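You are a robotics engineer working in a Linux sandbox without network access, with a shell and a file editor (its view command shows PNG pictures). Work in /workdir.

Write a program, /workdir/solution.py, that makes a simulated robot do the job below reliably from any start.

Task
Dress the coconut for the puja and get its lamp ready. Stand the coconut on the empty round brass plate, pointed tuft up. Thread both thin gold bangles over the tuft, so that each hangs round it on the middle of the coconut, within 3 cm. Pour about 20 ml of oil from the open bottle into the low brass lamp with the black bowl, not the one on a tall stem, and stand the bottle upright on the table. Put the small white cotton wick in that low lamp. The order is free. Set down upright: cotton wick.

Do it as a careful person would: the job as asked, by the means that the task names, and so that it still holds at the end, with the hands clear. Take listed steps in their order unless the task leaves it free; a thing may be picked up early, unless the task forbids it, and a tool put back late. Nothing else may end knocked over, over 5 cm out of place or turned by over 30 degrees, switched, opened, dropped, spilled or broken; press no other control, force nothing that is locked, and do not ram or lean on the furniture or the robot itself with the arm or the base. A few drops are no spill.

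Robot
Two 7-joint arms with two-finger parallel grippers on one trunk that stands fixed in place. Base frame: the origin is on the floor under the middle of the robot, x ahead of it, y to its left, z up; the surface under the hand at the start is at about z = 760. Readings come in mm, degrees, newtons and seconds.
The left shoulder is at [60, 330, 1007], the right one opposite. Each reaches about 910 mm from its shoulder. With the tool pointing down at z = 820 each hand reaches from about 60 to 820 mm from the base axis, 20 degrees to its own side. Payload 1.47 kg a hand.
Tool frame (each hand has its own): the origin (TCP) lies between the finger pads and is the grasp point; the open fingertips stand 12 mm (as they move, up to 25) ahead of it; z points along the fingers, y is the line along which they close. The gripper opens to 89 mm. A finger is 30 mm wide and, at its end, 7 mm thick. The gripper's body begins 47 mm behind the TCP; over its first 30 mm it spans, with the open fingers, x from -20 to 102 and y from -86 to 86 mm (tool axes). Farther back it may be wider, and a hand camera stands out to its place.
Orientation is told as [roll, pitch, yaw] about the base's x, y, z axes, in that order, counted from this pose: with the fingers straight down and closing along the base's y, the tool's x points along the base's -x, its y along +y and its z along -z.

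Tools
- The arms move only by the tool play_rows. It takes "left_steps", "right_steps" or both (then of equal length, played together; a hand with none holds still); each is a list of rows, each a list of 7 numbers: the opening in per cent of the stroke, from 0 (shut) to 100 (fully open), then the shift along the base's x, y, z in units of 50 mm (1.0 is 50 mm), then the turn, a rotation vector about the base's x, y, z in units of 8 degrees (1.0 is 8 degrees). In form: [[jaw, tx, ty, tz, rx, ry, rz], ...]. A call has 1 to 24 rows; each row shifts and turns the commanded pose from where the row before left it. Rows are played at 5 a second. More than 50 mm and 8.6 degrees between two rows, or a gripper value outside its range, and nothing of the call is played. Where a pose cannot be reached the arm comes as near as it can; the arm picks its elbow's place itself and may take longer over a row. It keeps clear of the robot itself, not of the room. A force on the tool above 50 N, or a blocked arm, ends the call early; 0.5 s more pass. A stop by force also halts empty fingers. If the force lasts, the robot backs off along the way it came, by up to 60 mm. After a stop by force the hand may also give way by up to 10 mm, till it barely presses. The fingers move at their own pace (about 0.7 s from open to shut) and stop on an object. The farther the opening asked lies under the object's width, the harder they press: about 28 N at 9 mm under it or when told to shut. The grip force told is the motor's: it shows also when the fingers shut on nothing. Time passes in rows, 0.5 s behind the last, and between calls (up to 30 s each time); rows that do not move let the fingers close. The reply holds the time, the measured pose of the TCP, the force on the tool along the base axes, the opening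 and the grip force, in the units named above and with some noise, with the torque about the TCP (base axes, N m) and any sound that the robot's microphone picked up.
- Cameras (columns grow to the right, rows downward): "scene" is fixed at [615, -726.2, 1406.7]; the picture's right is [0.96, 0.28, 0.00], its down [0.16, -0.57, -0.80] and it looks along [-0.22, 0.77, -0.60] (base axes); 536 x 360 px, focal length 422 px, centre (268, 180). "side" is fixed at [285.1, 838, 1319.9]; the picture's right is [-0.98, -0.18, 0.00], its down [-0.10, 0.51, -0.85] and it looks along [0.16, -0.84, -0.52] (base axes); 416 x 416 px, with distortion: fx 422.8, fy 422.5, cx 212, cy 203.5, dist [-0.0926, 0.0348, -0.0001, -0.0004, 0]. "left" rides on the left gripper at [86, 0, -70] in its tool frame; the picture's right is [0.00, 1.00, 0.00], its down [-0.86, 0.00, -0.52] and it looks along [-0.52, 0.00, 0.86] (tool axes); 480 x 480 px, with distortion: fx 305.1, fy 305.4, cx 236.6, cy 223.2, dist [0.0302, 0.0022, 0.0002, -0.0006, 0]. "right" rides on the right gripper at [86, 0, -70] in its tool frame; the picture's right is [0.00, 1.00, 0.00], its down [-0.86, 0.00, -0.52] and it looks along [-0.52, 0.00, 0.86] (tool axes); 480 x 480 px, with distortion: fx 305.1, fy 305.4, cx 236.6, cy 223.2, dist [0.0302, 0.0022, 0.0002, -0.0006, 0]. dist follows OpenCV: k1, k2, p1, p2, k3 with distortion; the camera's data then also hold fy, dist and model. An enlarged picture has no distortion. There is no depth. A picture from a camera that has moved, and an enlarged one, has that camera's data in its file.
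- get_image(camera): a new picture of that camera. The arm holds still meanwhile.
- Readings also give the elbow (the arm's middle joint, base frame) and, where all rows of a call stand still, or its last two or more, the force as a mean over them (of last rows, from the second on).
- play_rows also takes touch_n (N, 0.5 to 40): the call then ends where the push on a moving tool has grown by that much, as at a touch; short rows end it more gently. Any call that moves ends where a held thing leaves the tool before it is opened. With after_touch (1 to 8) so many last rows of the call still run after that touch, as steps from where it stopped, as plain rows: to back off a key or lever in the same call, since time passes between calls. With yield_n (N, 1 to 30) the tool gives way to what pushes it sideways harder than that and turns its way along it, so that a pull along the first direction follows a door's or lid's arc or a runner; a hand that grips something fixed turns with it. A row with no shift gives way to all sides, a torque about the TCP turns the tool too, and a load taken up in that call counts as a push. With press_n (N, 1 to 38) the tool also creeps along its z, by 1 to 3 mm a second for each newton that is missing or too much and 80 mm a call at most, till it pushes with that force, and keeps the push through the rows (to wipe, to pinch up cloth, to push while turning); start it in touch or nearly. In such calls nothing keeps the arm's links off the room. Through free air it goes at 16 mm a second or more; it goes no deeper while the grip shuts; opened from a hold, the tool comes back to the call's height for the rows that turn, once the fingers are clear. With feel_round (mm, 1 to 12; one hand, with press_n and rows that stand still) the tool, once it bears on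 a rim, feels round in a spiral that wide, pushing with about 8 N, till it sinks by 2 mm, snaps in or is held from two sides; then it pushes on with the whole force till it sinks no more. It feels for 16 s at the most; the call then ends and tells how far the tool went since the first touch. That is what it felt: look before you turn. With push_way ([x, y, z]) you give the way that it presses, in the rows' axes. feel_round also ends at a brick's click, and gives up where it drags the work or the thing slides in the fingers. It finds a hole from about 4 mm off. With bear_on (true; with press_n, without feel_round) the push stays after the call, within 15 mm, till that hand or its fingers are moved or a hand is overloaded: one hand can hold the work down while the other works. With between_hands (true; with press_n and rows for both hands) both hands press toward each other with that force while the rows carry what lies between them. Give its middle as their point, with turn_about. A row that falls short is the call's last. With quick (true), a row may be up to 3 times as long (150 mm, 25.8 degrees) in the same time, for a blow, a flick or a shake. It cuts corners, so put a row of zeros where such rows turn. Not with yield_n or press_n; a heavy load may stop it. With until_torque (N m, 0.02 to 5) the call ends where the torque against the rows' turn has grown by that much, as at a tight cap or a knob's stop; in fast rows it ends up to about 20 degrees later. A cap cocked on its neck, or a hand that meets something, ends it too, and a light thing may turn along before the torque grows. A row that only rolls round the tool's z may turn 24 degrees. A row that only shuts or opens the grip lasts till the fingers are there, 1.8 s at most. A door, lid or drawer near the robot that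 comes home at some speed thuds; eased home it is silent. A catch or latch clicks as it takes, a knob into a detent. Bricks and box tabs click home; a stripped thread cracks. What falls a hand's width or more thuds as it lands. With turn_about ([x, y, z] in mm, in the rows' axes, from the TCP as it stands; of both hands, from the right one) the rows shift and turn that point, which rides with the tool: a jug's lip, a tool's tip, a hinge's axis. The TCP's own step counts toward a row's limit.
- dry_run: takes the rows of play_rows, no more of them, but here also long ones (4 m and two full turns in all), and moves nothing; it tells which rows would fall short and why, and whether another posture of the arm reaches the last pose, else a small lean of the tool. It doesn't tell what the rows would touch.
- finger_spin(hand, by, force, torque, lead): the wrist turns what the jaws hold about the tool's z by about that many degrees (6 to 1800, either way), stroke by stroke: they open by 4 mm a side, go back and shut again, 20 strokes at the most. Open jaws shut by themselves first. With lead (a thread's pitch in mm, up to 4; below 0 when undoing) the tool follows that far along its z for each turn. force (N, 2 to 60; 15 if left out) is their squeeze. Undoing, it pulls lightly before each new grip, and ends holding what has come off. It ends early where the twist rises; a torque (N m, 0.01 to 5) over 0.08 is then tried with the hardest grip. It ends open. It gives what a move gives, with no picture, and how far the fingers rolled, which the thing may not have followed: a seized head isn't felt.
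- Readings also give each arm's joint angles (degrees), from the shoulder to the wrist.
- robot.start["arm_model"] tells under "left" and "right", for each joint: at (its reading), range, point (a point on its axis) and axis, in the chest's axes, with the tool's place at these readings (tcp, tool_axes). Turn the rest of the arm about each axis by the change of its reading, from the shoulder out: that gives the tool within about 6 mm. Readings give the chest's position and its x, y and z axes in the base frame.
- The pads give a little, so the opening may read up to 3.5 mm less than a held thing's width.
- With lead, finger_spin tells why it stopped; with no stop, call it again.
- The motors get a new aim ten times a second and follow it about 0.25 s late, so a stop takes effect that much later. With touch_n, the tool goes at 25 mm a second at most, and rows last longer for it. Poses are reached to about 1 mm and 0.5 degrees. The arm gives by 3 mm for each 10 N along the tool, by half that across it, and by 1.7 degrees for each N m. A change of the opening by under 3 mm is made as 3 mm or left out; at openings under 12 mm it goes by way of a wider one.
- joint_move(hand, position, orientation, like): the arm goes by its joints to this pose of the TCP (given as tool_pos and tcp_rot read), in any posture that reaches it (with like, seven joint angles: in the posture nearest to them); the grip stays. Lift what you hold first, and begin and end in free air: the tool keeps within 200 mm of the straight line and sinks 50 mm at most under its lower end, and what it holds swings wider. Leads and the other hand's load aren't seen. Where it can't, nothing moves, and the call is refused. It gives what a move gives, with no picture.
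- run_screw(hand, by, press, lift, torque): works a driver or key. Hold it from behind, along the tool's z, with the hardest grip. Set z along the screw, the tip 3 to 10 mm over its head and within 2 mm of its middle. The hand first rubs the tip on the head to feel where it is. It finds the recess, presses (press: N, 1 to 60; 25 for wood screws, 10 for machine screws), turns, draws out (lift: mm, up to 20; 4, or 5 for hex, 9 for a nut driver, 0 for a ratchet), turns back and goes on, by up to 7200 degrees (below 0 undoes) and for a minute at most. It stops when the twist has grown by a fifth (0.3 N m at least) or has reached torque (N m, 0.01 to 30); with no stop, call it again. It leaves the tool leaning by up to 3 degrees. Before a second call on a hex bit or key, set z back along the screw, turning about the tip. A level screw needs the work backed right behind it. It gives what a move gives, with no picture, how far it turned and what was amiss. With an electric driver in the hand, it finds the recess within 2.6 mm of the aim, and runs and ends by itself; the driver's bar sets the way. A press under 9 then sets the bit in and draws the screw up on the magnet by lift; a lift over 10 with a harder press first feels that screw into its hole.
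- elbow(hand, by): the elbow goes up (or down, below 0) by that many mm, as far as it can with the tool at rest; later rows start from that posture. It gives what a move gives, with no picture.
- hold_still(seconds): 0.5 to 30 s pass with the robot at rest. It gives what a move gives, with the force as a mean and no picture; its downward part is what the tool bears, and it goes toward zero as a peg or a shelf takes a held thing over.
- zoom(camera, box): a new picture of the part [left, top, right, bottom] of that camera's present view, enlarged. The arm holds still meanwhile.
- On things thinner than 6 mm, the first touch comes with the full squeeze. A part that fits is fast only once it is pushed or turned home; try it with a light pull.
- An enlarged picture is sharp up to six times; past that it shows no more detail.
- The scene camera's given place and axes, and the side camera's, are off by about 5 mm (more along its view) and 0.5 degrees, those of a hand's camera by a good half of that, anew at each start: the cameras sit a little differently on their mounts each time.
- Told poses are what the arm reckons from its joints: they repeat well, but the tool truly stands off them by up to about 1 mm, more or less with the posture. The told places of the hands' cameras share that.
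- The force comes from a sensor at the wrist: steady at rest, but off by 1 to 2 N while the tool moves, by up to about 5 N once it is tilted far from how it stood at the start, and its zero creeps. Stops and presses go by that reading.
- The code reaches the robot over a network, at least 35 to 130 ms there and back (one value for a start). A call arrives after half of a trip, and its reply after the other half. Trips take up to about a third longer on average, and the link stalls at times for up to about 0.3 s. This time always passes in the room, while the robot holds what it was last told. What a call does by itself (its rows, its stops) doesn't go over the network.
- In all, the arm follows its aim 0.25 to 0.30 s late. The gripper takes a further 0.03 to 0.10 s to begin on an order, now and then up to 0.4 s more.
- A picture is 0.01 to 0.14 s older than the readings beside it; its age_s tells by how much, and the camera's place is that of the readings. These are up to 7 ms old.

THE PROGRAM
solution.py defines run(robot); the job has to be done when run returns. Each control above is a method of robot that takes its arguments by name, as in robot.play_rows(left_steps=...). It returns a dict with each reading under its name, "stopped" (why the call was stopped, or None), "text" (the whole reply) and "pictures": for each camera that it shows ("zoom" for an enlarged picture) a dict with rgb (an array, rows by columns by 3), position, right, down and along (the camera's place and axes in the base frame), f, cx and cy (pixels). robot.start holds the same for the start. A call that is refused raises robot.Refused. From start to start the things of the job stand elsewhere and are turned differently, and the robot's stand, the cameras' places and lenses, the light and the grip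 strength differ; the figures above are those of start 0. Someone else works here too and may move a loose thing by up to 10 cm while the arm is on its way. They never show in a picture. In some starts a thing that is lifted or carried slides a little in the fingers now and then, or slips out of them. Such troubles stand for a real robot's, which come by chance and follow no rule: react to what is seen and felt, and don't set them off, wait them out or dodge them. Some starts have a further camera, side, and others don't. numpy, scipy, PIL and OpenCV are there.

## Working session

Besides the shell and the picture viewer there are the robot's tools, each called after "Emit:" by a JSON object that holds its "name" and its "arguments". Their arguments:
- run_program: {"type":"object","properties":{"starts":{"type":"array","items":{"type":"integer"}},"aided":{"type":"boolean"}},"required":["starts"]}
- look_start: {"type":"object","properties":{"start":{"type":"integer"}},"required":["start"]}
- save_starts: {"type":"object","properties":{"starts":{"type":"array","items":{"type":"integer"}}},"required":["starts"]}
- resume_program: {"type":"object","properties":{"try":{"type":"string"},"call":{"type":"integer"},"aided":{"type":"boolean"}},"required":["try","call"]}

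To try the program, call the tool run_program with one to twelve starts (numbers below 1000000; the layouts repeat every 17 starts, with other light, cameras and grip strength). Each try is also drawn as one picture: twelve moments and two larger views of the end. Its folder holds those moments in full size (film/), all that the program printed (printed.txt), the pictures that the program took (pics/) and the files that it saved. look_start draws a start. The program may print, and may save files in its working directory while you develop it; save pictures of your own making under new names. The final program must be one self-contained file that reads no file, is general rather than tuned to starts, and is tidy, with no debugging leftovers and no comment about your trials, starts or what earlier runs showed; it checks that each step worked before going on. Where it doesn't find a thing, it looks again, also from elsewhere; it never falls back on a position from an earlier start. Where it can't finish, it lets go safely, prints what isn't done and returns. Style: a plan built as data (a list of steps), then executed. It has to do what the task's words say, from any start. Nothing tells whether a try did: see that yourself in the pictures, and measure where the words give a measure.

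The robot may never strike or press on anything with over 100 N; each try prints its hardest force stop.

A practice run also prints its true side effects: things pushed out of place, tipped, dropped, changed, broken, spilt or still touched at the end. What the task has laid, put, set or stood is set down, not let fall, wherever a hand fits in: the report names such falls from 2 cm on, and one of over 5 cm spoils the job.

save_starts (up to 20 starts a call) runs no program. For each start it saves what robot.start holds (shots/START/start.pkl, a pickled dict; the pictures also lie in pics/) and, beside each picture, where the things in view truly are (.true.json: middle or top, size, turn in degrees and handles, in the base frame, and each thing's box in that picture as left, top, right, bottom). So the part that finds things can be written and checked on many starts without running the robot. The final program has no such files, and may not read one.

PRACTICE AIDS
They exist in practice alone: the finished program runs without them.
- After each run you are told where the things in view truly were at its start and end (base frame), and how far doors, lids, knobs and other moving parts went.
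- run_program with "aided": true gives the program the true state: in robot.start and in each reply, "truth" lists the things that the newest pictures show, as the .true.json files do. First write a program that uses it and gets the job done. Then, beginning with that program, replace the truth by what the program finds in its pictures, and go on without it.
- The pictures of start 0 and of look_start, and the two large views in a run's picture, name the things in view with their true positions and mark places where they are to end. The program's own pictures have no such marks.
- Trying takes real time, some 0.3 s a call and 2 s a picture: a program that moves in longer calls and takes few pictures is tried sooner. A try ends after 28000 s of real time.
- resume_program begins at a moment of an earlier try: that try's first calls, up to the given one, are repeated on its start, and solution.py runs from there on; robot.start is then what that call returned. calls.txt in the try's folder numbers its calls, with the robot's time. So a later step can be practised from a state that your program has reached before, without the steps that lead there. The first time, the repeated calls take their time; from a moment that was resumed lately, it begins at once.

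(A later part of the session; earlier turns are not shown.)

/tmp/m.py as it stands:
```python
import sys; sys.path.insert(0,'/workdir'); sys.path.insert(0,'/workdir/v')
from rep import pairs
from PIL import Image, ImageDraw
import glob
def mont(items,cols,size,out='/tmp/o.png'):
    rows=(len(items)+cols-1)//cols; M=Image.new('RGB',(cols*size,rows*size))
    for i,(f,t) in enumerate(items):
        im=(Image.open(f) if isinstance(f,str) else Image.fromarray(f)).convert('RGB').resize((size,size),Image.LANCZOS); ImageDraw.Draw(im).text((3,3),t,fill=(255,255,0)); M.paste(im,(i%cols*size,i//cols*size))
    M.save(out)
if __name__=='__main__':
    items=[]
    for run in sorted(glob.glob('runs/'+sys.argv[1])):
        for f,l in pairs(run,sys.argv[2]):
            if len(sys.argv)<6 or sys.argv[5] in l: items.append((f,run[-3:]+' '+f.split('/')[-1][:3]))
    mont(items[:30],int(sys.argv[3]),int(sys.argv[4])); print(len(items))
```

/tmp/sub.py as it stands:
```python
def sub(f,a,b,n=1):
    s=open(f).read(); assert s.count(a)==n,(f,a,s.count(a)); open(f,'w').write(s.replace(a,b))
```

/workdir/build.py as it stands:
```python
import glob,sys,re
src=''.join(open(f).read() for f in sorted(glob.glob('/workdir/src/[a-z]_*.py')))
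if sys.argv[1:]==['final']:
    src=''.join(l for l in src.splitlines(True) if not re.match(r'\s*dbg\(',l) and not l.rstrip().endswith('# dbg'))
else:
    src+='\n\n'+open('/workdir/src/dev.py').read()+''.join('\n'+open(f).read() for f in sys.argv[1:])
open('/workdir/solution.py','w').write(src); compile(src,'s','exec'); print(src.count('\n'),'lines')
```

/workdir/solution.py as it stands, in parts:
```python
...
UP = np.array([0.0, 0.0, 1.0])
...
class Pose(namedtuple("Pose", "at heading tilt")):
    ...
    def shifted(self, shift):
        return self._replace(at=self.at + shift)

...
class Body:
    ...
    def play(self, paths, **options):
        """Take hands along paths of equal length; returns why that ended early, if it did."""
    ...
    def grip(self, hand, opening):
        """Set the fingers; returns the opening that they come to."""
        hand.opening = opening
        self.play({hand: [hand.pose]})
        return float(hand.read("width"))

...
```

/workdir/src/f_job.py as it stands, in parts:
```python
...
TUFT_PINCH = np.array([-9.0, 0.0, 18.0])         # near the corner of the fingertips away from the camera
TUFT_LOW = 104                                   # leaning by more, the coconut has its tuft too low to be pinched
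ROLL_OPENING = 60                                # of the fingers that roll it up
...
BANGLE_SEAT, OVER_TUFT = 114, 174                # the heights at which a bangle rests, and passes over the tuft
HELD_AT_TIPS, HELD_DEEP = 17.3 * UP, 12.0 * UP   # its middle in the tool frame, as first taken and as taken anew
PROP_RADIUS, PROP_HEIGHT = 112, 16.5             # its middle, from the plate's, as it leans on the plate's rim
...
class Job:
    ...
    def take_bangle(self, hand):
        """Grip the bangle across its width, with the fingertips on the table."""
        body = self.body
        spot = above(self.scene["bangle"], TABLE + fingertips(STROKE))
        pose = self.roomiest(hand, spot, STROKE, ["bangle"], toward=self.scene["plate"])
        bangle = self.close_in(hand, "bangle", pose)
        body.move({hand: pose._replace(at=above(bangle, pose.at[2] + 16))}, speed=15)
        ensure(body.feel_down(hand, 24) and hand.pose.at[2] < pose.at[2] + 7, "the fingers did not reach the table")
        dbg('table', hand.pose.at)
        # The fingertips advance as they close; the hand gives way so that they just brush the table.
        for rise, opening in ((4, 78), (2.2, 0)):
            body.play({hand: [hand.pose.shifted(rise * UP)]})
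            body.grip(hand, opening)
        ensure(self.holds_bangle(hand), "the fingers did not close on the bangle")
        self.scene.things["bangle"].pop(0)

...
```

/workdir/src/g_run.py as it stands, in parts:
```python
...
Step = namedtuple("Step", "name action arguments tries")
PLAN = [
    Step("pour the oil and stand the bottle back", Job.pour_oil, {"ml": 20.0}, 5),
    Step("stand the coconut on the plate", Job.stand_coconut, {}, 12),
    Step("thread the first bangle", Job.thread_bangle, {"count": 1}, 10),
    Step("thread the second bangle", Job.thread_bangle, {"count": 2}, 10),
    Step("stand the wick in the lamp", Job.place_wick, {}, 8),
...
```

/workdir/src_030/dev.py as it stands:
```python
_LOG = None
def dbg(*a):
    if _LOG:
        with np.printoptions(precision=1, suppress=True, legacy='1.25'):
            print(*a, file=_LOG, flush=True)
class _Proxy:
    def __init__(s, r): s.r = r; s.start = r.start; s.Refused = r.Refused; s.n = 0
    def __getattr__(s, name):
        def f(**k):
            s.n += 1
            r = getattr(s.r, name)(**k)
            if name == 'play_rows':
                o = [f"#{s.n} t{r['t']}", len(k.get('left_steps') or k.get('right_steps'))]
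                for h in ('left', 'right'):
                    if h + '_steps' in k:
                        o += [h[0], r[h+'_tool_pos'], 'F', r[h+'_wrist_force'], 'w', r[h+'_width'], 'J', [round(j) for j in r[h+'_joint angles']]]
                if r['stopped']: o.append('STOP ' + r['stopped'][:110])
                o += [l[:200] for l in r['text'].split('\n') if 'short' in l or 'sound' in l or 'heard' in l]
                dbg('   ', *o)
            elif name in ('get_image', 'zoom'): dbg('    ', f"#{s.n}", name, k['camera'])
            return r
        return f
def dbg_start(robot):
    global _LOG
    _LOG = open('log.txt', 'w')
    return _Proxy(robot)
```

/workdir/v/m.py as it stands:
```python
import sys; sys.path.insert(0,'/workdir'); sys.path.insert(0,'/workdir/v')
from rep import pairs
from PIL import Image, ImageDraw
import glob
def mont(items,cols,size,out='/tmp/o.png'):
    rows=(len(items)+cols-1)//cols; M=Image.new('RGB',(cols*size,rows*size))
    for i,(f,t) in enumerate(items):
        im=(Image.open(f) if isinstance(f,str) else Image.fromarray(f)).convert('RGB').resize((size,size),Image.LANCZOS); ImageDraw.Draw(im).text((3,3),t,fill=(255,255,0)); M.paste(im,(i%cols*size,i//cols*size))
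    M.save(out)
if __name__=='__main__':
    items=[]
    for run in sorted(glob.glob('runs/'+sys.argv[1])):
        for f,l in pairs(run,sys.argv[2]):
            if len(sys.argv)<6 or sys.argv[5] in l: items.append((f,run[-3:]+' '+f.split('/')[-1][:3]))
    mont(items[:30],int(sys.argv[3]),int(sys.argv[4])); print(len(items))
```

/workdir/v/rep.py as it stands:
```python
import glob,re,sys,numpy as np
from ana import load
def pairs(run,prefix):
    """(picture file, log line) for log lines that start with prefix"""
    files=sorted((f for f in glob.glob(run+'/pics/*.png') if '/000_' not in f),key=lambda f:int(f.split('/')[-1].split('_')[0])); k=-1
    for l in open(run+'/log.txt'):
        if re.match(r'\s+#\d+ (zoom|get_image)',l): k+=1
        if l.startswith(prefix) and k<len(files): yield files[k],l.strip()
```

Emit:
{"name": "run_program", "arguments": {"starts": [148,149,150,151,152,153,154,155,156,157,158,159]}}

```text
start 148: the program ran to its end; ended at 446 s after 331 calls; force stops 0; side effects: none; picture: runs/043_start148/film.png
truly, at the start (base frame, mm): coconut middle [492.0, 145.0, 838.0], turned -12.0 degrees; brass flower plate middle [495.0, -20.0, 769.0], turned -90.0 degrees; gold bangle middle [363.0, 244.0, 762.0], turned 9.0 degrees; gold bangle middle [370.0, -262.0, 762.0], turned -7.0 degrees; lamp oil bottle middle [439.0, -348.0, 834.0], turned 136.0 degrees; low brass lamp middle [540.0, -179.0, 781.0], turned 66.0 degrees; puja table top [720.0, 0.0, 760.0], turned -90.0 degrees; cotton wick middle [339.0, 419.0, 774.0], turned -162.0 degrees; kubera lamp top [535.0, -177.0, 782.0], turned 66.0 degrees; oil bottle cap middle [600.0, -420.0, 767.0], turned -90.0 degrees; right table drawer middle [500.0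, -280.0, 663.0], slid to 0.0 (shut 0.0, open 260.0)
truly, at the end (base frame, mm): coconut middle [490.0, -16.0, 842.0], turned -13.0 degrees; brass flower plate middle [495.0, -20.0, 769.0], turned -90.0 degrees; gold bangle middle [487.0, -14.0, 878.0], turned -176.0 degrees; gold bangle middle [492.0, -16.0, 874.0], turned -41.0 degrees; lamp oil bottle middle [438.0, -347.0, 834.0], turned 141.0 degrees; low brass lamp middle [540.0, -179.0, 781.0], turned 66.0 degrees; puja table top [720.0, 0.0, 760.0], turned -90.0 degrees; cotton wick middle [537.0, -179.0, 796.0], turned 112.0 degrees; kubera lamp top [535.0, -177.0, 782.0], turned 66.0 degrees
truly, parts that move: right table drawer slides from 0 (shut) to 260 (open) mm: 0 at the start, 0 to 0 on the way, 0 at the end; rubber key tag turns from 0 (shut) to 100 (open) degrees: -0 at the start, -0 to -0 on the way, -0 at the end; large split ring turns from 0 (shut) to 110 (open) degrees: -0 at the start, -0 to -0 on the way, -0 at the end; medallion turns from 0 (shut) to 100 (open) degrees: 0 at the start, 0 to 0 on the way, 0 at the end; left table drawer slides from 0 (shut) to 260 (open) mm: 0 at the start, 0 to 0 on the way, 0 at the end; cash box lock turns from 0 (shut) to 90 (open) degrees: 0 at the start, 0 to 0 on the way, 0 at the end; cash box lid turns from 0 (shut) to 105 (open) degrees: -0 at the start, -0 to -0 on the way, -0 at the end
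thread the first bangle: stopped in row 10 (left hand): the held thing left the tool; the commanded pose is now the measured one
All steps are done.

start 149: the program ran to its end; ended at 418 s after 333 calls; force stops 1, the hardest at 50 N; side effects: none; picture: runs/043_start149/film.png
truly, at the start (base frame, mm): coconut middle [580.0, 150.0, 838.0], turned -90.0 degrees; brass flower plate middle [545.0, -20.0, 769.0], turned -90.0 degrees; gold bangle middle [395.0, 114.0, 762.0], turned -146.0 degrees; gold bangle middle [440.0, -212.0, 762.0], turned -42.0 degrees; lamp oil bottle middle [510.0, -372.0, 834.0], turned 174.0 degrees; low brass lamp middle [562.0, -199.0, 781.0], turned 65.0 degrees; puja table top [770.0, 0.0, 760.0], turned -90.0 degrees; cotton wick middle [505.0, 306.0, 774.0], turned -20.0 degrees; kubera lamp top [557.0, -196.0, 782.0], turned 65.0 degrees; oil bottle cap middle [650.0, -420.0, 767.0], turned -90.0 degrees
truly, at the end (base frame, mm): coconut middle [544.0, -20.0, 842.0], turned -89.0 degrees; brass flower plate middle [545.0, -20.0, 769.0], turned -90.0 degrees; gold bangle middle [544.0, -19.0, 874.0], turned -142.0 degrees; gold bangle middle [543.0, -21.0, 878.0], turned -7.0 degrees; lamp oil bottle middle [510.0, -372.0, 834.0], turned 174.0 degrees; low brass lamp middle [562.0, -199.0, 781.0], turned 65.0 degrees; puja table top [770.0, 0.0, 760.0], turned -90.0 degrees; cotton wick middle [560.0, -196.0, 796.0], turned -74.0 degrees; kubera lamp top [557.0, -196.0, 782.0], turned 65.0 degrees
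truly, parts that move: rubber key tag turns from 0 (shut) to 100 (open) degrees: -0 at the start, -0 to -0 on the way, -0 at the end; large split ring turns from 0 (shut) to 110 (open) degrees: -0 at the start, -0 to -0 on the way, -0 at the end; medallion turns from 0 (shut) to 100 (open) degrees: 0 at the start, 0 to 0 on the way, 0 at the end
thread the second bangle: the fingers did not close on the bangle
All steps are done.

start 150: the program ran to its end; ended at 385 s after 322 calls; force stops 0; side effects: none; picture: runs/043_start150/film.png
truly, at the start (base frame, mm): coconut middle [528.0, 364.0, 838.0], turned 90.0 degrees; brass flower plate middle [487.0, -9.0, 769.0], turned 180.0 degrees; gold bangle middle [346.0, 172.0, 762.0], turned 40.0 degrees; gold bangle middle [404.0, -273.0, 762.0], turned -125.0 degrees; lamp oil bottle middle [509.0, -377.0, 834.0], turned 79.0 degrees; low brass lamp middle [523.0, -246.0, 781.0], turned -83.0 degrees; puja table top [720.0, 0.0, 760.0], turned -90.0 degrees; cotton wick middle [390.0, 291.0, 774.0], turned 8.0 degrees; kubera lamp top [529.0, -245.0, 782.0], turned -83.0 degrees
truly, at the end (base frame, mm): coconut middle [489.0, -11.0, 842.0], turned 89.0 degrees; brass flower plate middle [487.0, -9.0, 769.0], turned 180.0 degrees; gold bangle middle [488.0, -9.0, 874.0], turned 53.0 degrees; gold bangle middle [487.0, -13.0, 878.0], turned -158.0 degrees; lamp oil bottle middle [512.0, -378.0, 834.0], turned 75.0 degrees; low brass lamp middle [523.0, -246.0, 781.0], turned -83.0 degrees; puja table top [720.0, 0.0, 760.0], turned -90.0 degrees; cotton wick middle [528.0, -246.0, 796.0], turned -56.0 degrees; kubera lamp top [529.0, -245.0, 782.0], turned -83.0 degrees
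truly, parts that move: right table drawer slides from 0 (shut) to 260 (open) mm: 0 at the start, 0 to 0 on the way, 0 at the end; locker door turns from 0 (shut) to 120 (open) degrees: 0 at the start, 0 to 0 on the way, 0 at the end; rubber key tag turns from 0 (shut) to 100 (open) degrees: -0 at the start, -0 to -0 on the way, -0 at the end; large split ring turns from 0 (shut) to 110 (open) degrees: -0 at the start, -0 to -0 on the way, -0 at the end; medallion turns from 0 (shut) to 100 (open) degrees: 0 at the start, 0 to 0 on the way, 0 at the end; cash box lock turns from 0 (shut) to 90 (open) degrees: 0 at the start, 0 to 0 on the way, 0 at the end; cash box lid turns from 0 (shut) to 105 (open) degrees: -0 at the start, -0 to -0 on the way, -0 at the end; left table drawer slides from 0 (shut) to 260 (open) mm: 0 at the start, 0 to 0 on the way, 0 at the end
All steps are done.

start 151: the program ran to its end; ended at 405 s after 309 calls; force stops 0; side effects: none; picture: runs/043_start151/film.png
truly, at the start (base frame, mm): coconut middle [523.0, 276.0, 838.0], turned -83.0 degrees; brass flower plate middle [495.0, 30.0, 769.0], turned -90.0 degrees; gold bangle middle [383.0, 308.0, 762.0], turned 152.0 degrees; gold bangle middle [554.0, -186.0, 762.0], turned 8.0 degrees; lamp oil bottle middle [675.0, -369.0, 834.0], turned 0.0 degrees; low brass lamp middle [390.0, -239.0, 781.0], turned -66.0 degrees; puja table top [720.0, 50.0, 760.0], turned -90.0 degrees; cotton wick middle [373.0, 446.0, 774.0], turned 140.0 degrees; kubera lamp top [395.0, -237.0, 782.0], turned -66.0 degrees; oil bottle cap middle [600.0, -370.0, 767.0], turned -90.0 degrees; rubber key tag middle [711.0, 47.0, 783.0], turned to -0.0 degrees (shut 0.0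, open 100.0); rose petal middle [677.0, 360.0, 766.0], turned 96.0 degrees; rose petal middle [649.0, 397.0, 766.0], turned 66.0 degrees; rose petal middle [673.0, 385.0, 766.0], turned -100.0 degrees
truly, at the end (base frame, mm): coconut middle [490.0, 34.0, 842.0], turned -77.0 degrees; brass flower plate middle [495.0, 30.0, 769.0], turned -90.0 degrees; gold bangle middle [486.0, 36.0, 878.0], turned -171.0 degrees; gold bangle middle [489.0, 35.0, 874.0], turned -64.0 degrees; lamp oil bottle middle [675.0, -368.0, 834.0], turned 1.0 degrees; low brass lamp middle [390.0, -239.0, 781.0], turned -66.0 degrees; puja table top [720.0, 50.0, 760.0], turned -90.0 degrees; cotton wick middle [394.0, -233.0, 796.0], turned 84.0 degrees; kubera lamp top [395.0, -237.0, 782.0], turned -66.0 degrees; oil bottle cap middle [600.0, -370.0, 767.0], turned -90.0 degrees
truly, parts that move: rubber key tag turns from 0 (shut) to 100 (open) degrees: -0 at the start, -0.1 to -0 on the way, -0.1 at the end; locker door turns from 0 (shut) to 120 (open) degrees: 0 at the start, 0 to 0 on the way, 0 at the end; large split ring turns from 0 (shut) to 110 (open) degrees: -0 at the start, -0 to -0 on the way, -0 at the end; medallion turns from 0 (shut) to 100 (open) degrees: 0 at the start, 0 to 0 on the way, 0 at the end; cash box lock turns from 0 (shut) to 90 (open) degrees: 0 at the start, 0 to 0 on the way, 0 at the end; cash box lid turns from 0 (shut) to 105 (open) degrees: -0 at the start, -0 to -0 on the way, -0 at the end
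stand the wick in the lamp: the wick is not where it was
All steps are done.

start 152: the program ran to its end; ended at 388 s after 302 calls; force stops 0; side effects: none; picture: runs/043_start152/film.png
truly, at the start (base frame, mm): coconut middle [580.0, 150.0, 838.0], turned -90.0 degrees; brass flower plate middle [545.0, -20.0, 769.0], turned -90.0 degrees; gold bangle middle [436.0, 227.0, 762.0], turned -46.0 degrees; gold bangle middle [497.0, -194.0, 762.0], turned -157.0 degrees; lamp oil bottle middle [461.0, -283.0, 834.0], turned -82.0 degrees; low brass lamp middle [640.0, -325.0, 781.0], turned -4.0 degrees; puja table top [770.0, 0.0, 760.0], turned -90.0 degrees; cotton wick middle [371.0, 398.0, 774.0], turned 175.0 degrees; kubera lamp top [640.0, -319.0, 782.0], turned -4.0 degrees
truly, at the end (base frame, mm): coconut middle [544.0, -17.0, 842.0], turned -94.0 degrees; brass flower plate middle [545.0, -20.0, 769.0], turned -90.0 degrees; gold bangle middle [541.0, -15.0, 878.0], turned -18.0 degrees; gold bangle middle [544.0, -18.0, 874.0], turned 131.0 degrees; lamp oil bottle middle [463.0, -283.0, 834.0], turned -82.0 degrees; low brass lamp middle [640.0, -325.0, 781.0], turned -4.0 degrees; puja table top [770.0, 0.0, 760.0], turned -90.0 degrees; cotton wick middle [642.0, -318.0, 796.0], turned 82.0 degrees; kubera lamp top [640.0, -319.0, 782.0], turned -4.0 degrees
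truly, parts that move: locker door turns from 0 (shut) to 120 (open) degrees: 0 at the start, 0 to 0 on the way, 0 at the end; rubber key tag turns from 0 (shut) to 100 (open) degrees: -0 at the start, -0 to -0 on the way, -0 at the end; large split ring turns from 0 (shut) to 110 (open) degrees: -0 at the start, -0 to -0 on the way, -0 at the end; medallion turns from 0 (shut) to 100 (open) degrees: 0 at the start, 0 to 0 on the way, 0 at the end; cash box lock turns from 0 (shut) to 90 (open) degrees: 0 at the start, 0 to 0 on the way, 0 at the end; cash box lid turns from 0 (shut) to 105 (open) degrees: -0 at the start, -0 to -0 on the way, -0 at the end
All steps are done.

start 153: the program ran to its end; ended at 426 s after 324 calls; force stops 0; side effects: none; picture: runs/043_start153/film.png
truly, at the start (base frame, mm): coconut middle [473.0, 178.0, 838.0], turned 100.0 degrees; brass flower plate middle [545.0, -20.0, 769.0], turned -90.0 degrees; gold bangle middle [525.0, 370.0, 762.0], turned 53.0 degrees; gold bangle middle [485.0, -191.0, 762.0], turned 9.0 degrees; lamp oil bottle middle [647.0, -316.0, 834.0], turned -137.0 degrees; low brass lamp middle [584.0, -200.0, 781.0], turned -90.0 degrees; puja table top [770.0, 0.0, 760.0], turned -90.0 degrees; cotton wick middle [547.0, 286.0, 774.0], turned 120.0 degrees; kubera lamp top [590.0, -200.0, 782.0], turned -90.0 degrees; oil bottle cap middle [650.0, -420.0, 767.0], turned -90.0 degrees; rose petal middle [699.0, 347.0, 766.0], turned 66.0 degrees
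truly, at the end (base frame, mm): coconut middle [551.0, -21.0, 842.0], turned 100.0 degrees; brass flower plate middle [545.0, -20.0, 769.0], turned -90.0 degrees; gold bangle middle [551.0, -20.0, 874.0], turned 102.0 degrees; gold bangle middle [549.0, -21.0, 878.0], turned 3.0 degrees; lamp oil bottle middle [646.0, -316.0, 834.0], turned -136.0 degrees; low brass lamp middle [584.0, -200.0, 781.0], turned -90.0 degrees; puja table top [770.0, 0.0, 760.0], turned -90.0 degrees; cotton wick middle [590.0, -200.0, 796.0], turned 61.0 degrees; kubera lamp top [590.0, -200.0, 782.0], turned -90.0 degrees
truly, parts that move: locker door turns from 0 (shut) to 120 (open) degrees: 0 at the start, 0 to 0 on the way, 0 at the end; rubber key tag turns from 0 (shut) to 100 (open) degrees: -0 at the start, -0 to -0 on the way, -0 at the end; large split ring turns from 0 (shut) to 110 (open) degrees: -0 at the start, -0 to -0 on the way, -0 at the end; medallion turns from 0 (shut) to 100 (open) degrees: 0 at the start, 0 to 0 on the way, 0 at the end; cash box lock turns from 0 (shut) to 90 (open) degrees: 0 at the start, 0 to 0 on the way, 0 at the end
stand the wick in the lamp: stopped in row 5 (right hand): the held thing left the tool; the commanded pose is now the measured one
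All steps are done.

start 154: the program ran to its end; ended at 405 s after 314 calls; force stops 0; side effects: none; picture: runs/043_start154/film.png
truly, at the start (base frame, mm): coconut middle [580.0, 383.0, 838.0], turned 89.0 degrees; brass flower plate middle [545.0, 30.0, 769.0], turned -90.0 degrees; gold bangle middle [473.0, 240.0, 762.0], turned -89.0 degrees; gold bangle middle [487.0, -137.0, 762.0], turned 12.0 degrees; lamp oil bottle middle [481.0, -489.0, 834.0], turned 22.0 degrees; low brass lamp middle [647.0, -263.0, 781.0], turned 90.0 degrees; puja table top [770.0, 50.0, 760.0], turned -90.0 degrees; cotton wick middle [569.0, 515.0, 774.0], turned -169.0 degrees; kubera lamp top [641.0, -263.0, 782.0], turned 90.0 degrees
truly, at the end (base frame, mm): coconut middle [542.0, 29.0, 842.0], turned 88.0 degrees; brass flower plate middle [545.0, 30.0, 769.0], turned -90.0 degrees; gold bangle middle [538.0, 31.0, 878.0], turned -45.0 degrees; gold bangle middle [540.0, 30.0, 874.0], turned -37.0 degrees; lamp oil bottle middle [486.0, -483.0, 834.0], turned 24.0 degrees; low brass lamp middle [647.0, -263.0, 781.0], turned 90.0 degrees; puja table top [770.0, 50.0, 760.0], turned -90.0 degrees; cotton wick middle [643.0, -262.0, 796.0], turned 67.0 degrees; kubera lamp top [641.0, -263.0, 782.0], turned 90.0 degrees
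truly, parts that move: right table drawer slides from 0 (shut) to 260 (open) mm: 0 at the start, 0 to 0 on the way, 0 at the end; locker door turns from 0 (shut) to 120 (open) degrees: 0 at the start, 0 to 0 on the way, 0 at the end; rubber key tag turns from 0 (shut) to 100 (open) degrees: -0 at the start, -0 to -0 on the way, -0 at the end; large split ring turns from 0 (shut) to 110 (open) degrees: -0 at the start, -0 to -0 on the way, -0 at the end; medallion turns from 0 (shut) to 100 (open) degrees: 0 at the start, 0 to 0 on the way, 0 at the end; left table drawer slides from 0 (shut) to 260 (open) mm: 0 at the start, 0 to 0 on the way, 0 at the end; cash box lock turns from 0 (shut) to 90 (open) degrees: 0 at the start, 0 to 0 on the way, 0 at the end; cash box lid turns from 0 (shut) to 105 (open) degrees: -0 at the start, -0 to -0 on the way, -0 at the end
All steps are done.

start 155: the program ran to its end; ended at 406 s after 310 calls; force stops 0; side effects: none; picture: runs/043_start155/film.png
truly, at the start (base frame, mm): coconut middle [580.0, 200.0, 838.0], turned -90.0 degrees; brass flower plate middle [545.0, 30.0, 769.0], turned -90.0 degrees; gold bangle middle [512.0, 398.0, 762.0], turned 97.0 degrees; gold bangle middle [433.0, -141.0, 762.0], turned -35.0 degrees; lamp oil bottle middle [569.0, -323.0, 834.0], turned -61.0 degrees; low brass lamp middle [421.0, -304.0, 781.0], turned 2.0 degrees; puja table top [770.0, 50.0, 760.0], turned -90.0 degrees; cotton wick middle [397.0, 415.0, 774.0], turned -178.0 degrees; kubera lamp top [421.0, -298.0, 782.0], turned 2.0 degrees; oil bottle cap middle [650.0, -370.0, 767.0], turned -90.0 degrees
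truly, at the end (base frame, mm): coconut middle [542.0, 32.0, 842.0], turned -90.0 degrees; brass flower plate middle [545.0, 30.0, 769.0], turned -90.0 degrees; gold bangle middle [540.0, 34.0, 878.0], turned 147.0 degrees; gold bangle middle [541.0, 31.0, 873.0], turned -56.0 degrees; lamp oil bottle middle [567.0, -322.0, 834.0], turned -61.0 degrees; low brass lamp middle [421.0, -304.0, 781.0], turned 2.0 degrees; puja table top [770.0, 50.0, 760.0], turned -90.0 degrees; cotton wick middle [423.0, -299.0, 796.0], turned 111.0 degrees; kubera lamp top [421.0, -298.0, 782.0], turned 2.0 degrees
truly, parts that move: rubber key tag turns from 0 (shut) to 100 (open) degrees: -0 at the start, -0 to -0 on the way, -0 at the end; large split ring turns from 0 (shut) to 110 (open) degrees: -0 at the start, -0 to -0 on the way, -0 at the end; locker door turns from 0 (shut) to 120 (open) degrees: 0 at the start, 0 to 0 on the way, 0 at the end; medallion turns from 0 (shut) to 100 (open) degrees: 0 at the start, 0 to 0 on the way, 0 at the end; cash box lock turns from 0 (shut) to 90 (open) degrees: 0 at the start, 0 to 0 on the way, 0 at the end
All steps are done.

start 156: the program ran to its end; ended at 431 s after 325 calls; force stops 0; side effects: none; picture: runs/043_start156/film.png
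truly, at the start (base frame, mm): coconut middle [560.0, 274.0, 838.0], turned -3.0 degrees; brass flower plate middle [485.0, 7.0, 769.0], turned 33.0 degrees; gold bangle middle [433.0, 361.0, 762.0], turned 129.0 degrees; gold bangle middle [408.0, -211.0, 762.0], turned 148.0 degrees; lamp oil bottle middle [470.0, -475.0, 834.0], turned 141.0 degrees; low brass lamp middle [445.0, -353.0, 781.0], turned -7.0 degrees; puja table top [770.0, 50.0, 760.0], turned -90.0 degrees; cotton wick middle [545.0, 381.0, 774.0], turned 141.0 degrees; kubera lamp top [446.0, -347.0, 782.0], turned -7.0 degrees; oil bottle cap middle [650.0, -370.0, 767.0], turned -90.0 degrees
truly, at the end (base frame, mm): coconut middle [480.0, 8.0, 842.0], turned -2.0 degrees; brass flower plate middle [485.0, 7.0, 769.0], turned 33.0 degrees; gold bangle middle [479.0, 8.0, 873.0], turned -179.0 degrees; gold bangle middle [477.0, 6.0, 877.0], turned 115.0 degrees; lamp oil bottle middle [468.0, -474.0, 834.0], turned 144.0 degrees; low brass lamp middle [445.0, -353.0, 781.0], turned -7.0 degrees; puja table top [770.0, 50.0, 760.0], turned -90.0 degrees; cotton wick middle [446.0, -348.0, 796.0], turned 52.0 degrees; kubera lamp top [446.0, -347.0, 782.0], turned -7.0 degrees
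truly, parts that move: rubber key tag turns from 0 (shut) to 100 (open) degrees: -0 at the start, -0 to -0 on the way, -0 at the end; large split ring turns from 0 (shut) to 110 (open) degrees: -0 at the start, -0 to -0 on the way, -0 at the end; medallion turns from 0 (shut) to 100 (open) degrees: 0 at the start, 0 to 0 on the way, 0 at the end
stand the coconut on the plate: the coconut is not where it was
All steps are done.

start 157: the program ran to its end; ended at 388 s after 301 calls; force stops 0; side effects: none; picture: runs/043_start157/film.png
truly, at the start (base frame, mm): coconut middle [529.0, 201.0, 838.0], turned -107.0 degrees; brass flower plate middle [545.0, 30.0, 769.0], turned -90.0 degrees; gold bangle middle [475.0, 333.0, 762.0], turned 0.0 degrees; gold bangle middle [418.0, -161.0, 762.0], turned -65.0 degrees; lamp oil bottle middle [426.0, -397.0, 834.0], turned -117.0 degrees; low brass lamp middle [550.0, -290.0, 781.0], turned -137.0 degrees; puja table top [770.0, 50.0, 760.0], turned -90.0 degrees; cotton wick middle [630.0, 363.0, 774.0], turned -159.0 degrees; kubera lamp top [554.0, -294.0, 782.0], turned -137.0 degrees
truly, at the end (base frame, mm): coconut middle [549.0, 28.0, 842.0], turned -105.0 degrees; brass flower plate middle [545.0, 30.0, 769.0], turned -90.0 degrees; gold bangle middle [549.0, 28.0, 873.0], turned 47.0 degrees; gold bangle middle [545.0, 28.0, 878.0], turned -83.0 degrees; lamp oil bottle middle [425.0, -397.0, 834.0], turned -117.0 degrees; low brass lamp middle [550.0, -290.0, 781.0], turned -137.0 degrees; puja table top [770.0, 50.0, 760.0], turned -90.0 degrees; cotton wick middle [555.0, -292.0, 796.0], turned 132.0 degrees; kubera lamp top [554.0, -294.0, 782.0], turned -137.0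 degrees
truly, parts that move: locker door turns from 0 (shut) to 120 (open) degrees: 0 at the start, 0 to 0 on the way, 0 at the end; rubber key tag turns from 0 (shut) to 100 (open) degrees: -0 at the start, -0 to -0 on the way, -0 at the end; large split ring turns from 0 (shut) to 110 (open) degrees: -0 at the start, -0 to -0 on the way, -0 at the end; medallion turns from 0 (shut) to 100 (open) degrees: 0 at the start, 0 to 0 on the way, 0 at the end; small split ring turns from 0 (shut) to 80 (open) degrees: -0 at the start, -0 to -0 on the way, -0 at the end
All steps are done.

start 158: the program ran to its end; ended at 438 s after 346 calls; force stops 0; side effects: none; picture: runs/043_start158/film.png
truly, at the start (base frame, mm): coconut middle [530.0, 150.0, 838.0], turned -90.0 degrees; brass flower plate middle [495.0, -20.0, 769.0], turned -90.0 degrees; gold bangle middle [385.0, 322.0, 762.0], turned -148.0 degrees; gold bangle middle [393.0, -233.0, 762.0], turned -64.0 degrees; lamp oil bottle middle [409.0, -338.0, 834.0], turned 100.0 degrees; low brass lamp middle [534.0, -200.0, 781.0], turned -90.0 degrees; puja table top [720.0, 0.0, 760.0], turned -90.0 degrees; cotton wick middle [463.0, 230.0, 774.0], turned -7.0 degrees; kubera lamp top [540.0, -200.0, 782.0], turned -90.0 degrees; rose petal middle [677.0, 310.0, 766.0], turned 96.0 degrees; rubber key tag middle [711.0, -3.0, 783.0], turned to -0.0 degrees (shut 0.0, open 100.0); rose petal middle [649.0, 347.0, 766.0], turned 66.0 degrees; rose petal middle [673.0, 335.0, 766.0], turned -100.0 degrees; left table drawer middle [500.0, 280.0, 663.0], slid to 0.0 (shut 0.0, open 260.0); rose petal middle [704.0, 301.0, 766.0], turned -33.0 degrees; rose petal middle [710.0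, 317.0, 766.0], turned 142.0 degrees
truly, at the end (base frame, mm): coconut middle [491.0, -17.0, 842.0], turned -87.0 degrees; brass flower plate middle [495.0, -20.0, 769.0], turned -90.0 degrees; gold bangle middle [491.0, -17.0, 873.0], turned -114.0 degrees; gold bangle middle [489.0, -15.0, 877.0], turned -96.0 degrees; lamp oil bottle middle [407.0, -337.0, 834.0], turned 96.0 degrees; low brass lamp middle [534.0, -200.0, 781.0], turned -90.0 degrees; puja table top [720.0, 0.0, 760.0], turned -90.0 degrees; cotton wick middle [538.0, -198.0, 796.0], turned -52.0 degrees; kubera lamp top [540.0, -200.0, 782.0], turned -90.0 degrees
truly, parts that move: rubber key tag turns from 0 (shut) to 100 (open) degrees: -0 at the start, -0 to -0 on the way, -0 at the end; left table drawer slides from 0 (shut) to 260 (open) mm: 0 at the start, 0 to 0 on the way, 0 at the end; right table drawer slides from 0 (shut) to 260 (open) mm: 0 at the start, 0 to 0 on the way, 0 at the end; large split ring turns from 0 (shut) to 110 (open) degrees: -0 at the start, -0 to -0 on the way, -0 at the end; medallion turns from 0 (shut) to 100 (open) degrees: 0 at the start, 0 to 0 on the way, 0 at the end; cash box lock turns from 0 (shut) to 90 (open) degrees: 0 at the start, 0 to 0 on the way, 0 at the end
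stand the wick in the lamp: stopped in row 8 (right hand): the held thing left the tool; the commanded pose is now the measured one
All steps are done.

start 159: the program ran to its end; ended at 398 s after 315 calls; force stops 0; side effects: none; picture: runs/043_start159/film.png
truly, at the start (base frame, mm): coconut middle [580.0, 200.0, 838.0], turned -90.0 degrees; brass flower plate middle [545.0, 30.0, 769.0], turned -90.0 degrees; gold bangle middle [440.0, 211.0, 762.0], turned -8.0 degrees; gold bangle middle [421.0, -221.0, 762.0], turned -96.0 degrees; lamp oil bottle middle [431.0, -437.0, 834.0], turned 156.0 degrees; low brass lamp middle [534.0, -166.0, 781.0], turned -167.0 degrees; puja table top [770.0, 50.0, 760.0], turned -90.0 degrees; cotton wick middle [538.0, 370.0, 774.0], turned -144.0 degrees; kubera lamp top [535.0, -171.0, 782.0], turned -167.0 degrees; rubber key tag middle [761.0, 47.0, 783.0], turned to -0.0 degrees (shut 0.0, open 100.0)
truly, at the end (base frame, mm): coconut middle [545.0, 32.0, 842.0], turned -90.0 degrees; brass flower plate middle [545.0, 30.0, 769.0], turned -90.0 degrees; gold bangle middle [542.0, 34.0, 874.0], turned 16.0 degrees; gold bangle middle [542.0, 30.0, 878.0], turned -127.0 degrees; lamp oil bottle middle [435.0, -438.0, 834.0], turned 155.0 degrees; low brass lamp middle [534.0, -166.0, 781.0], turned -167.0 degrees; puja table top [770.0, 50.0, 760.0], turned -90.0 degrees; cotton wick middle [538.0, -171.0, 796.0], turned 166.0 degrees; kubera lamp top [535.0, -171.0, 782.0], turned -167.0 degrees
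truly, parts that move: rubber key tag turns from 0 (shut) to 100 (open) degrees: -0 at the start, -0 to -0 on the way, -0 at the end; large split ring turns from 0 (shut) to 110 (open) degrees: -0 at the start, -0 to -0 on the way, -0 at the end; locker lock turns from 0 (shut) to 90 (open) degrees: 0 at the start, 0 to 0 on the way, 0 at the end; medallion turns from 0 (shut) to 100 (open) degrees: 0 at the start, 0 to 0 on the way, 0 at the end; small split ring turns from 0 (shut) to 80 (open) degrees: -0 at the start, -0 to -0 on the way, -0 at the end
All steps are done.
```

```bash
cd /workdir; awk '{printf "%s:%s:%s ", $1,$2,substr($4,1,4)} END{print ""}' runs/043_start149/calls.txt | cut -c2400-5200; grep -v play_rows runs/043_start149/calls.txt | grep -v -E "zoom|get_image" | tr '\n' ';'
```

```text
176:190.5:get_ 177:190.7:get_ 178:195.1:play 179:195.1:zoom 180:196.2:play 181:196.3:zoom 182:199.4:play 183:199.5:get_ 184:199.6:get_ 185:203.9:play 186:203.9:zoom 187:205.3:play 188:205.4:zoom 189:207.7:play 190:207.8:zoom 191:210.3:play 192:210.4:zoom 193:212.2:play 194:215.3:play 195:216.2:play 196:217.2:play 197:218.0:play 198:219.6:play 199:221.0:play 200:222.1:play 201:223.9:play 202:225.1:play 203:226.1:play 204:226.9:play 205:229.1:play 206:229.9:play 207:231.4:play 208:232.8:play 209:235.5:play 210:237.4:play 211:237.5:get_ 212:239.4:play 213:243.6:play 214:244.8:play 215:246.4:play 216:248.1:play 217:248.2:zoom 218:251.3:play 219:251.4:get_ 220:251.5:get_ 221:253.9:play 222:254.0:get_ 223:254.1:get_ 224:258.3:play 225:258.3:zoom 226:259.7:play 227:259.8:zoom 228:262.1:play 229:262.2:zoom 230:264.8:play 231:264.8:zoom 232:266.6:play 233:269.8:play 234:270.6:play 235:271.6:play 236:272.5:play 237:273.7:play 238:275.6:play 239:278.4:play 240:282.1:play 241:282.9:play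 242:282.9:get_ 243:283.1:get_ 244:287.1:play 245:287.2:zoom 246:288.5:play 247:288.6:zoom 248:291.6:play 249:291.6:zoom 250:294.2:play 251:294.3:zoom 252:296.0:play 253:299.0:play 254:299.8:play 255:300.8:play 256:301.6:play 257:303.2:play 258:304.6:play 259:305.8:play 260:308.3:play 261:310.3:play 262:311.3:play 263:312.2:play 264:314.2:play 265:315.1:play 266:316.6:play 267:318.1:play 268:320.7:play 269:322.5:play 270:322.6:get_ 271:324.4:play 272:328.0:play 273:328.8:play 274:330.2:play 275:331.9:play 276:332.0:zoom 277:334.9:play 278:335.0:get_ 279:335.2:get_ 280:337.2:play 281:337.3:get_ 282:337.4:get_ 283:340.1:play 284:342.4:play 285:342.4:zoom 286:344.9:play 287:345.1:zoom 288:347.6:play 289:348.9:play 290:350.3:play 291:351.1:play 292:354.4:play 293:355.2:play 294:358.6:play 295:360.0:play 296:361.8:play 297:364.1:play 298:366.7:play 299:368.1:play 300:368.2:get_ 301:368.3:get_ 302:371.6:play 303:371.7:zoom 304:373.1:play 305:375.9:play 306:376.0:zoom 307:378.5:play 308:378.6:zoom 309:381.1:play 310:382.4:play 311:383.8:play 312:386.1:play 313:390.1:play 314:390.2:get_ 315:393.1:play 316:396.4:play 317:397.8:play 318:399.6:play 319:401.6:play 320:403.2:play 321:403.3:zoom 322:405.6:play 323:407.0:play 324:407.1:get_ 325:407.2:get_ 326:411.1:play 327:411.2:zoom 328:412.4:play 329:412.6:zoom 330:415.6:play 331:415.6:get_ 332:415.8:get_ 333:417.5:play 
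9 15.1 s dry_run;110 86.6 s hold_still;131 128.8 s joint_move;132 131.9 s joint_move;133 132.1 s dry_run;145 147.0 s hold_still;
```

```bash
cd /workdir; cat > hooks/b2.py <<'E'
PLAN[:] = [Step("bangle", Job.thread_bangle, {"count": 2}, 2)]
E
python3 build.py hooks/b2.py; grep -h -A4 "^table" runs/036_start12[4-9]/log.txt | grep -v "^--" | cut -c1-110 | head -20
```

```text
1328 lines
table [ 394.7 -232.1  773.3]
    #170 t199.1 1 r [394.2, -232.3, 777.2] F [0.7, -0.1, -0.4] w 88.4 J [-41, 1, 57, 154, -1, 26, -48]
    #171 t200.1 1 r [394.3, -232.2, 777.3] F [0.9, 0.0, 0.1] w 77.7 J [-41, 1, 57, 154, -1, 26, -48]
    #172 t200.9 1 r [394.2, -231.9, 779.0] F [0.9, -0.2, -0.2] w 77.7 J [-41, 0, 57, 154, 0, 26, -49]
    #173 t202.5 1 r [395.2, -231.7, 780.4] F [1.4, -0.8, 3.3] w 67.6 J [-41, 0, 57, 154, 0, 26, -50]
table [382.6 320.3 772.5]
    #209 t252.4 1 l [382.7, 320.3, 776.8] F [0.0, 0.2, -0.4] w 88.8 J [-32, -4, 35, 159, 6, 25, -74]
    #210 t253.5 1 l [382.7, 320.3, 776.8] F [-0.1, 0.1, -0.4] w 77.9 J [-32, -4, 35, 159, 6, 25, -74]
    #211 t254.3 1 l [382.5, 320.3, 779.0] F [-0.2, 0.0, -0.3] w 77.9 J [-32, -5, 35, 159, 6, 25, -75]
    #212 t255.8 1 l [382.7, 320.0, 780.0] F [1.1, 1.2, 2.5] w 66.8 J [-31, -5, 35, 159, 7, 26, -75]
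table [ 420.2 -219.7  772.5]
    #178 t212.5 1 r [420.2, -220.0, 776.4] F [0.0, -0.1, -0.4] w 88.5 J [-44, 10, 59, 148, -19, 28, -36]
    #179 t213.6 1 r [420.2, -220.0, 776.7] F [-0.2, -0.5, 1.2] w 77.6 J [-44, 10, 59, 148, -18, 28, -37]
    #180 t214.4 1 r [420.0, -220.1, 778.4] F [0.1, 0.0, -0.2] w 77.6 J [-45, 9, 59, 148, -18, 28, -37]
    #181 t216.4 1 r [421.0, -220.0, 780.2] F [-0.3, 1.2, 3.3] w 66.9 J [-45, 9, 60, 148, -17, 28, -38]
table [470.7 -74.3 772.3]
    #202 t251.3 1 r [470.8, -74.5, 776.2] F [-0.4, -0.1, -0.3] w 88.8 J [-78, -69, 98, 119, 75, 73, 103]
    #203 t252.4 1 r [471.1, -74.6, 776.3] F [0.0, 0.0, 0.5] w 77.6 J [-79, -69, 98, 119, 75, 73, 103]
    #204 t253.2 1 r [471.2, -74.7, 778.4] F [-0.1, -0.1, -0.2] w 77.6 J [-78, -69, 98, 119, 75, 74, 103]
    #205 t254.9 1 r [471.0, -74.7, 779.2] F [-0.4, -0.4, 2.3] w 68.3 J [-78, -69, 98, 119, 75, 74, 103]
```

Emit:
{"name": "resume_program", "arguments": {"try": "043_start149", "call": 220, "aided": true}}

```text
start 149: the program ran to its end; ended at 304 s after 42 calls; force stops 0; side effects: none; picture: runs/044_start149/film.png
truly, at the start (base frame, mm): coconut middle [580.0, 150.0, 838.0], turned -90.0 degrees; brass flower plate middle [545.0, -20.0, 769.0], turned -90.0 degrees; gold bangle middle [395.0, 114.0, 762.0], turned -146.0 degrees; gold bangle middle [440.0, -212.0, 762.0], turned -42.0 degrees; lamp oil bottle middle [510.0, -372.0, 834.0], turned 174.0 degrees; low brass lamp middle [562.0, -199.0, 781.0], turned 65.0 degrees; puja table top [770.0, 0.0, 760.0], turned -90.0 degrees; cotton wick middle [505.0, 306.0, 774.0], turned -20.0 degrees; kubera lamp top [557.0, -196.0, 782.0], turned 65.0 degrees; oil bottle cap middle [650.0, -420.0, 767.0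], turned -90.0 degrees
truly, at the end (base frame, mm): coconut middle [544.0, -20.0, 842.0], turned -89.0 degrees; brass flower plate middle [545.0, -20.0, 769.0], turned -90.0 degrees; gold bangle middle [544.0, -19.0, 873.0], turned -142.0 degrees; gold bangle middle [542.0, -21.0, 878.0], turned -70.0 degrees; lamp oil bottle middle [510.0, -372.0, 834.0], turned 174.0 degrees; low brass lamp middle [562.0, -199.0, 781.0], turned 65.0 degrees; puja table top [770.0, 0.0, 760.0], turned -90.0 degrees; cotton wick middle [505.0, 306.0, 774.0], turned -20.0 degrees; kubera lamp top [557.0, -196.0, 782.0], turned 65.0 degrees
truly, parts that move: rubber key tag turns from 0 (shut) to 100 (open) degrees: -0 at the start, -0 to -0 on the way, -0 at the end; large split ring turns from 0 (shut) to 110 (open) degrees: -0 at the start, -0 to -0 on the way, -0 at the end; medallion turns from 0 (shut) to 100 (open) degrees: 0 at the start, 0 to 0 on the way, 0 at the end
All steps are done.
```

```bash
cd /workdir; grep -B2 -A5 "^table" runs/044_start149/log.txt | cut -c1-190; grep "confirm bangle" runs/044_start149/log.txt | cut -c1-150
```

```text
    #12 t264.7 5 r [439.4, -212.0, 788.2] F [0.0, -0.1, 0.4] w 88.4 J [-41, 11, 56, 144, -18, 32, -26]
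    #13 t267.8 16 r [439.6, -212.3, 772.5] F [0.1, -0.1, 1.0] w 88.8 J [-38, 15, 52, 143, -24, 30, -22] STOP stopped in row 13 (right hand): the force on the tool changed by as much as was a
table [ 439.6 -212.3  772.5]
    #14 t268.6 1 r [439.5, -212.2, 776.1] F [-0.1, -0.2, 0.2] w 88.4 J [-38, 14, 53, 143, -22, 30, -23]
    #15 t269.6 1 r [439.3, -212.0, 776.5] F [-0.6, -0.1, 1.6] w 77.9 J [-38, 14, 53, 144, -23, 30, -23]
    #16 t270.4 1 r [439.3, -212.1, 778.4] F [-0.2, -0.6, 0.0] w 77.5 J [-38, 13, 53, 144, -22, 30, -23]
    #17 t272.2 1 r [440.0, -212.4, 779.2] F [-0.9, -0.7, 3.6] w 67.7 J [-39, 13, 54, 143, -22, 30, -24]
lean right Pose(at=array([ 465.4, -108. ,  792.2]), heading=47.53217766378682, tilt=25) 10.7 Pose(at=array([ 439.6, -212.3,  778.7]), heading=56.900174533013804, tilt=0.1000003046169558)
confirm bangle [ 442.5 -213.   760. ] [Sighting(score=0.9788013696670532, at=array([ 440., -212.,  760.]))]
confirm bangle [ 440. -212.  760.] [Sighting(score=0.9559776186943054, at=array([ 440., -212.,  760.]))]
```

```bash
cd /workdir; ls runs/043_start149/pics | grep png | tail -42 | head -24 | tr '\n' ' '; python3 - <<'E'
import sys,glob; sys.path.insert(0,'v')
from m import mont
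fs=sorted(glob.glob('runs/043_start149/pics/*.png'))
n=len(fs)
import re
calls=[l.split() for l in open('runs/043_start149/calls.txt') if 'zoom' in l or 'get_image' in l]
idx={int(c[0]):f for c,f in zip(calls,fs[n-len(calls):])}
mont([(idx[k],str(k)) for k in (229,231,243,249,251)],5,300)
E
```

```text
212_right.png 214_zoom.png 217_zoom.png 219_zoom.png 221_zoom.png 242_left.png 249_zoom.png 251_left.png 252_right.png 254_left.png 255_right.png 258_zoom.png 260_zoom.png 262_zoom.png 264_zoom.png 276_left.png 277_right.png 280_zoom.png 282_zoom.png 284_zoom.png 286_zoom.png 307_right.png 313_zoom.png 315_left.png 
```

View /tmp/o.png

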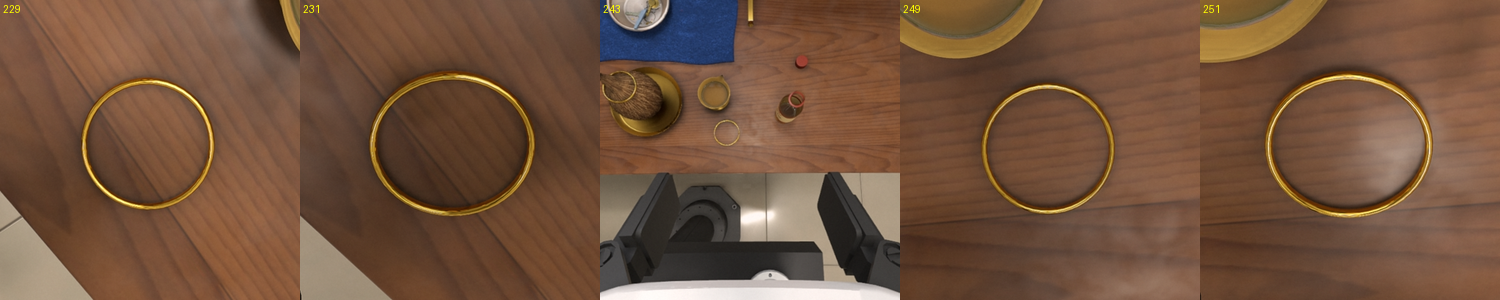

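```bash
cd /workdir; python3 - <<'E'
import sys,re; sys.path.insert(0,'v')
from sub import sub
f='src/f_job.py'
sub(f,'''        for rise, opening in ((4, 78), (2.2, 0)):
            body.play({hand: [hand.pose.shifted(rise * UP)]})
            body.grip(hand, opening)
''','''        for rise, opening in ((4, 78), (2.2, 72)):
            body.play({hand: [hand.pose.shifted(rise * UP)]})
            body.grip(hand, opening)
        body.grip(hand, BANGLE_SQUEEZE)
''')
sub(f,'''HELD_AT_TIPS, HELD_DEEP =''','''BANGLE_SQUEEZE = 54                              # the opening that presses on it with the whole force
HELD_AT_TIPS, HELD_DEEP =''')
sub(f,'''# leaning by more, the coconut has its tuft too low to be pinched''','''# leaning by more, the coconut has its tuft awkwardly low for a pinch''')
E
python3 build.py final; awk 'length>120' solution.py; grep -c dbg solution.py; cp solution.py final_045.py
```

```text
1257 lines
0
```

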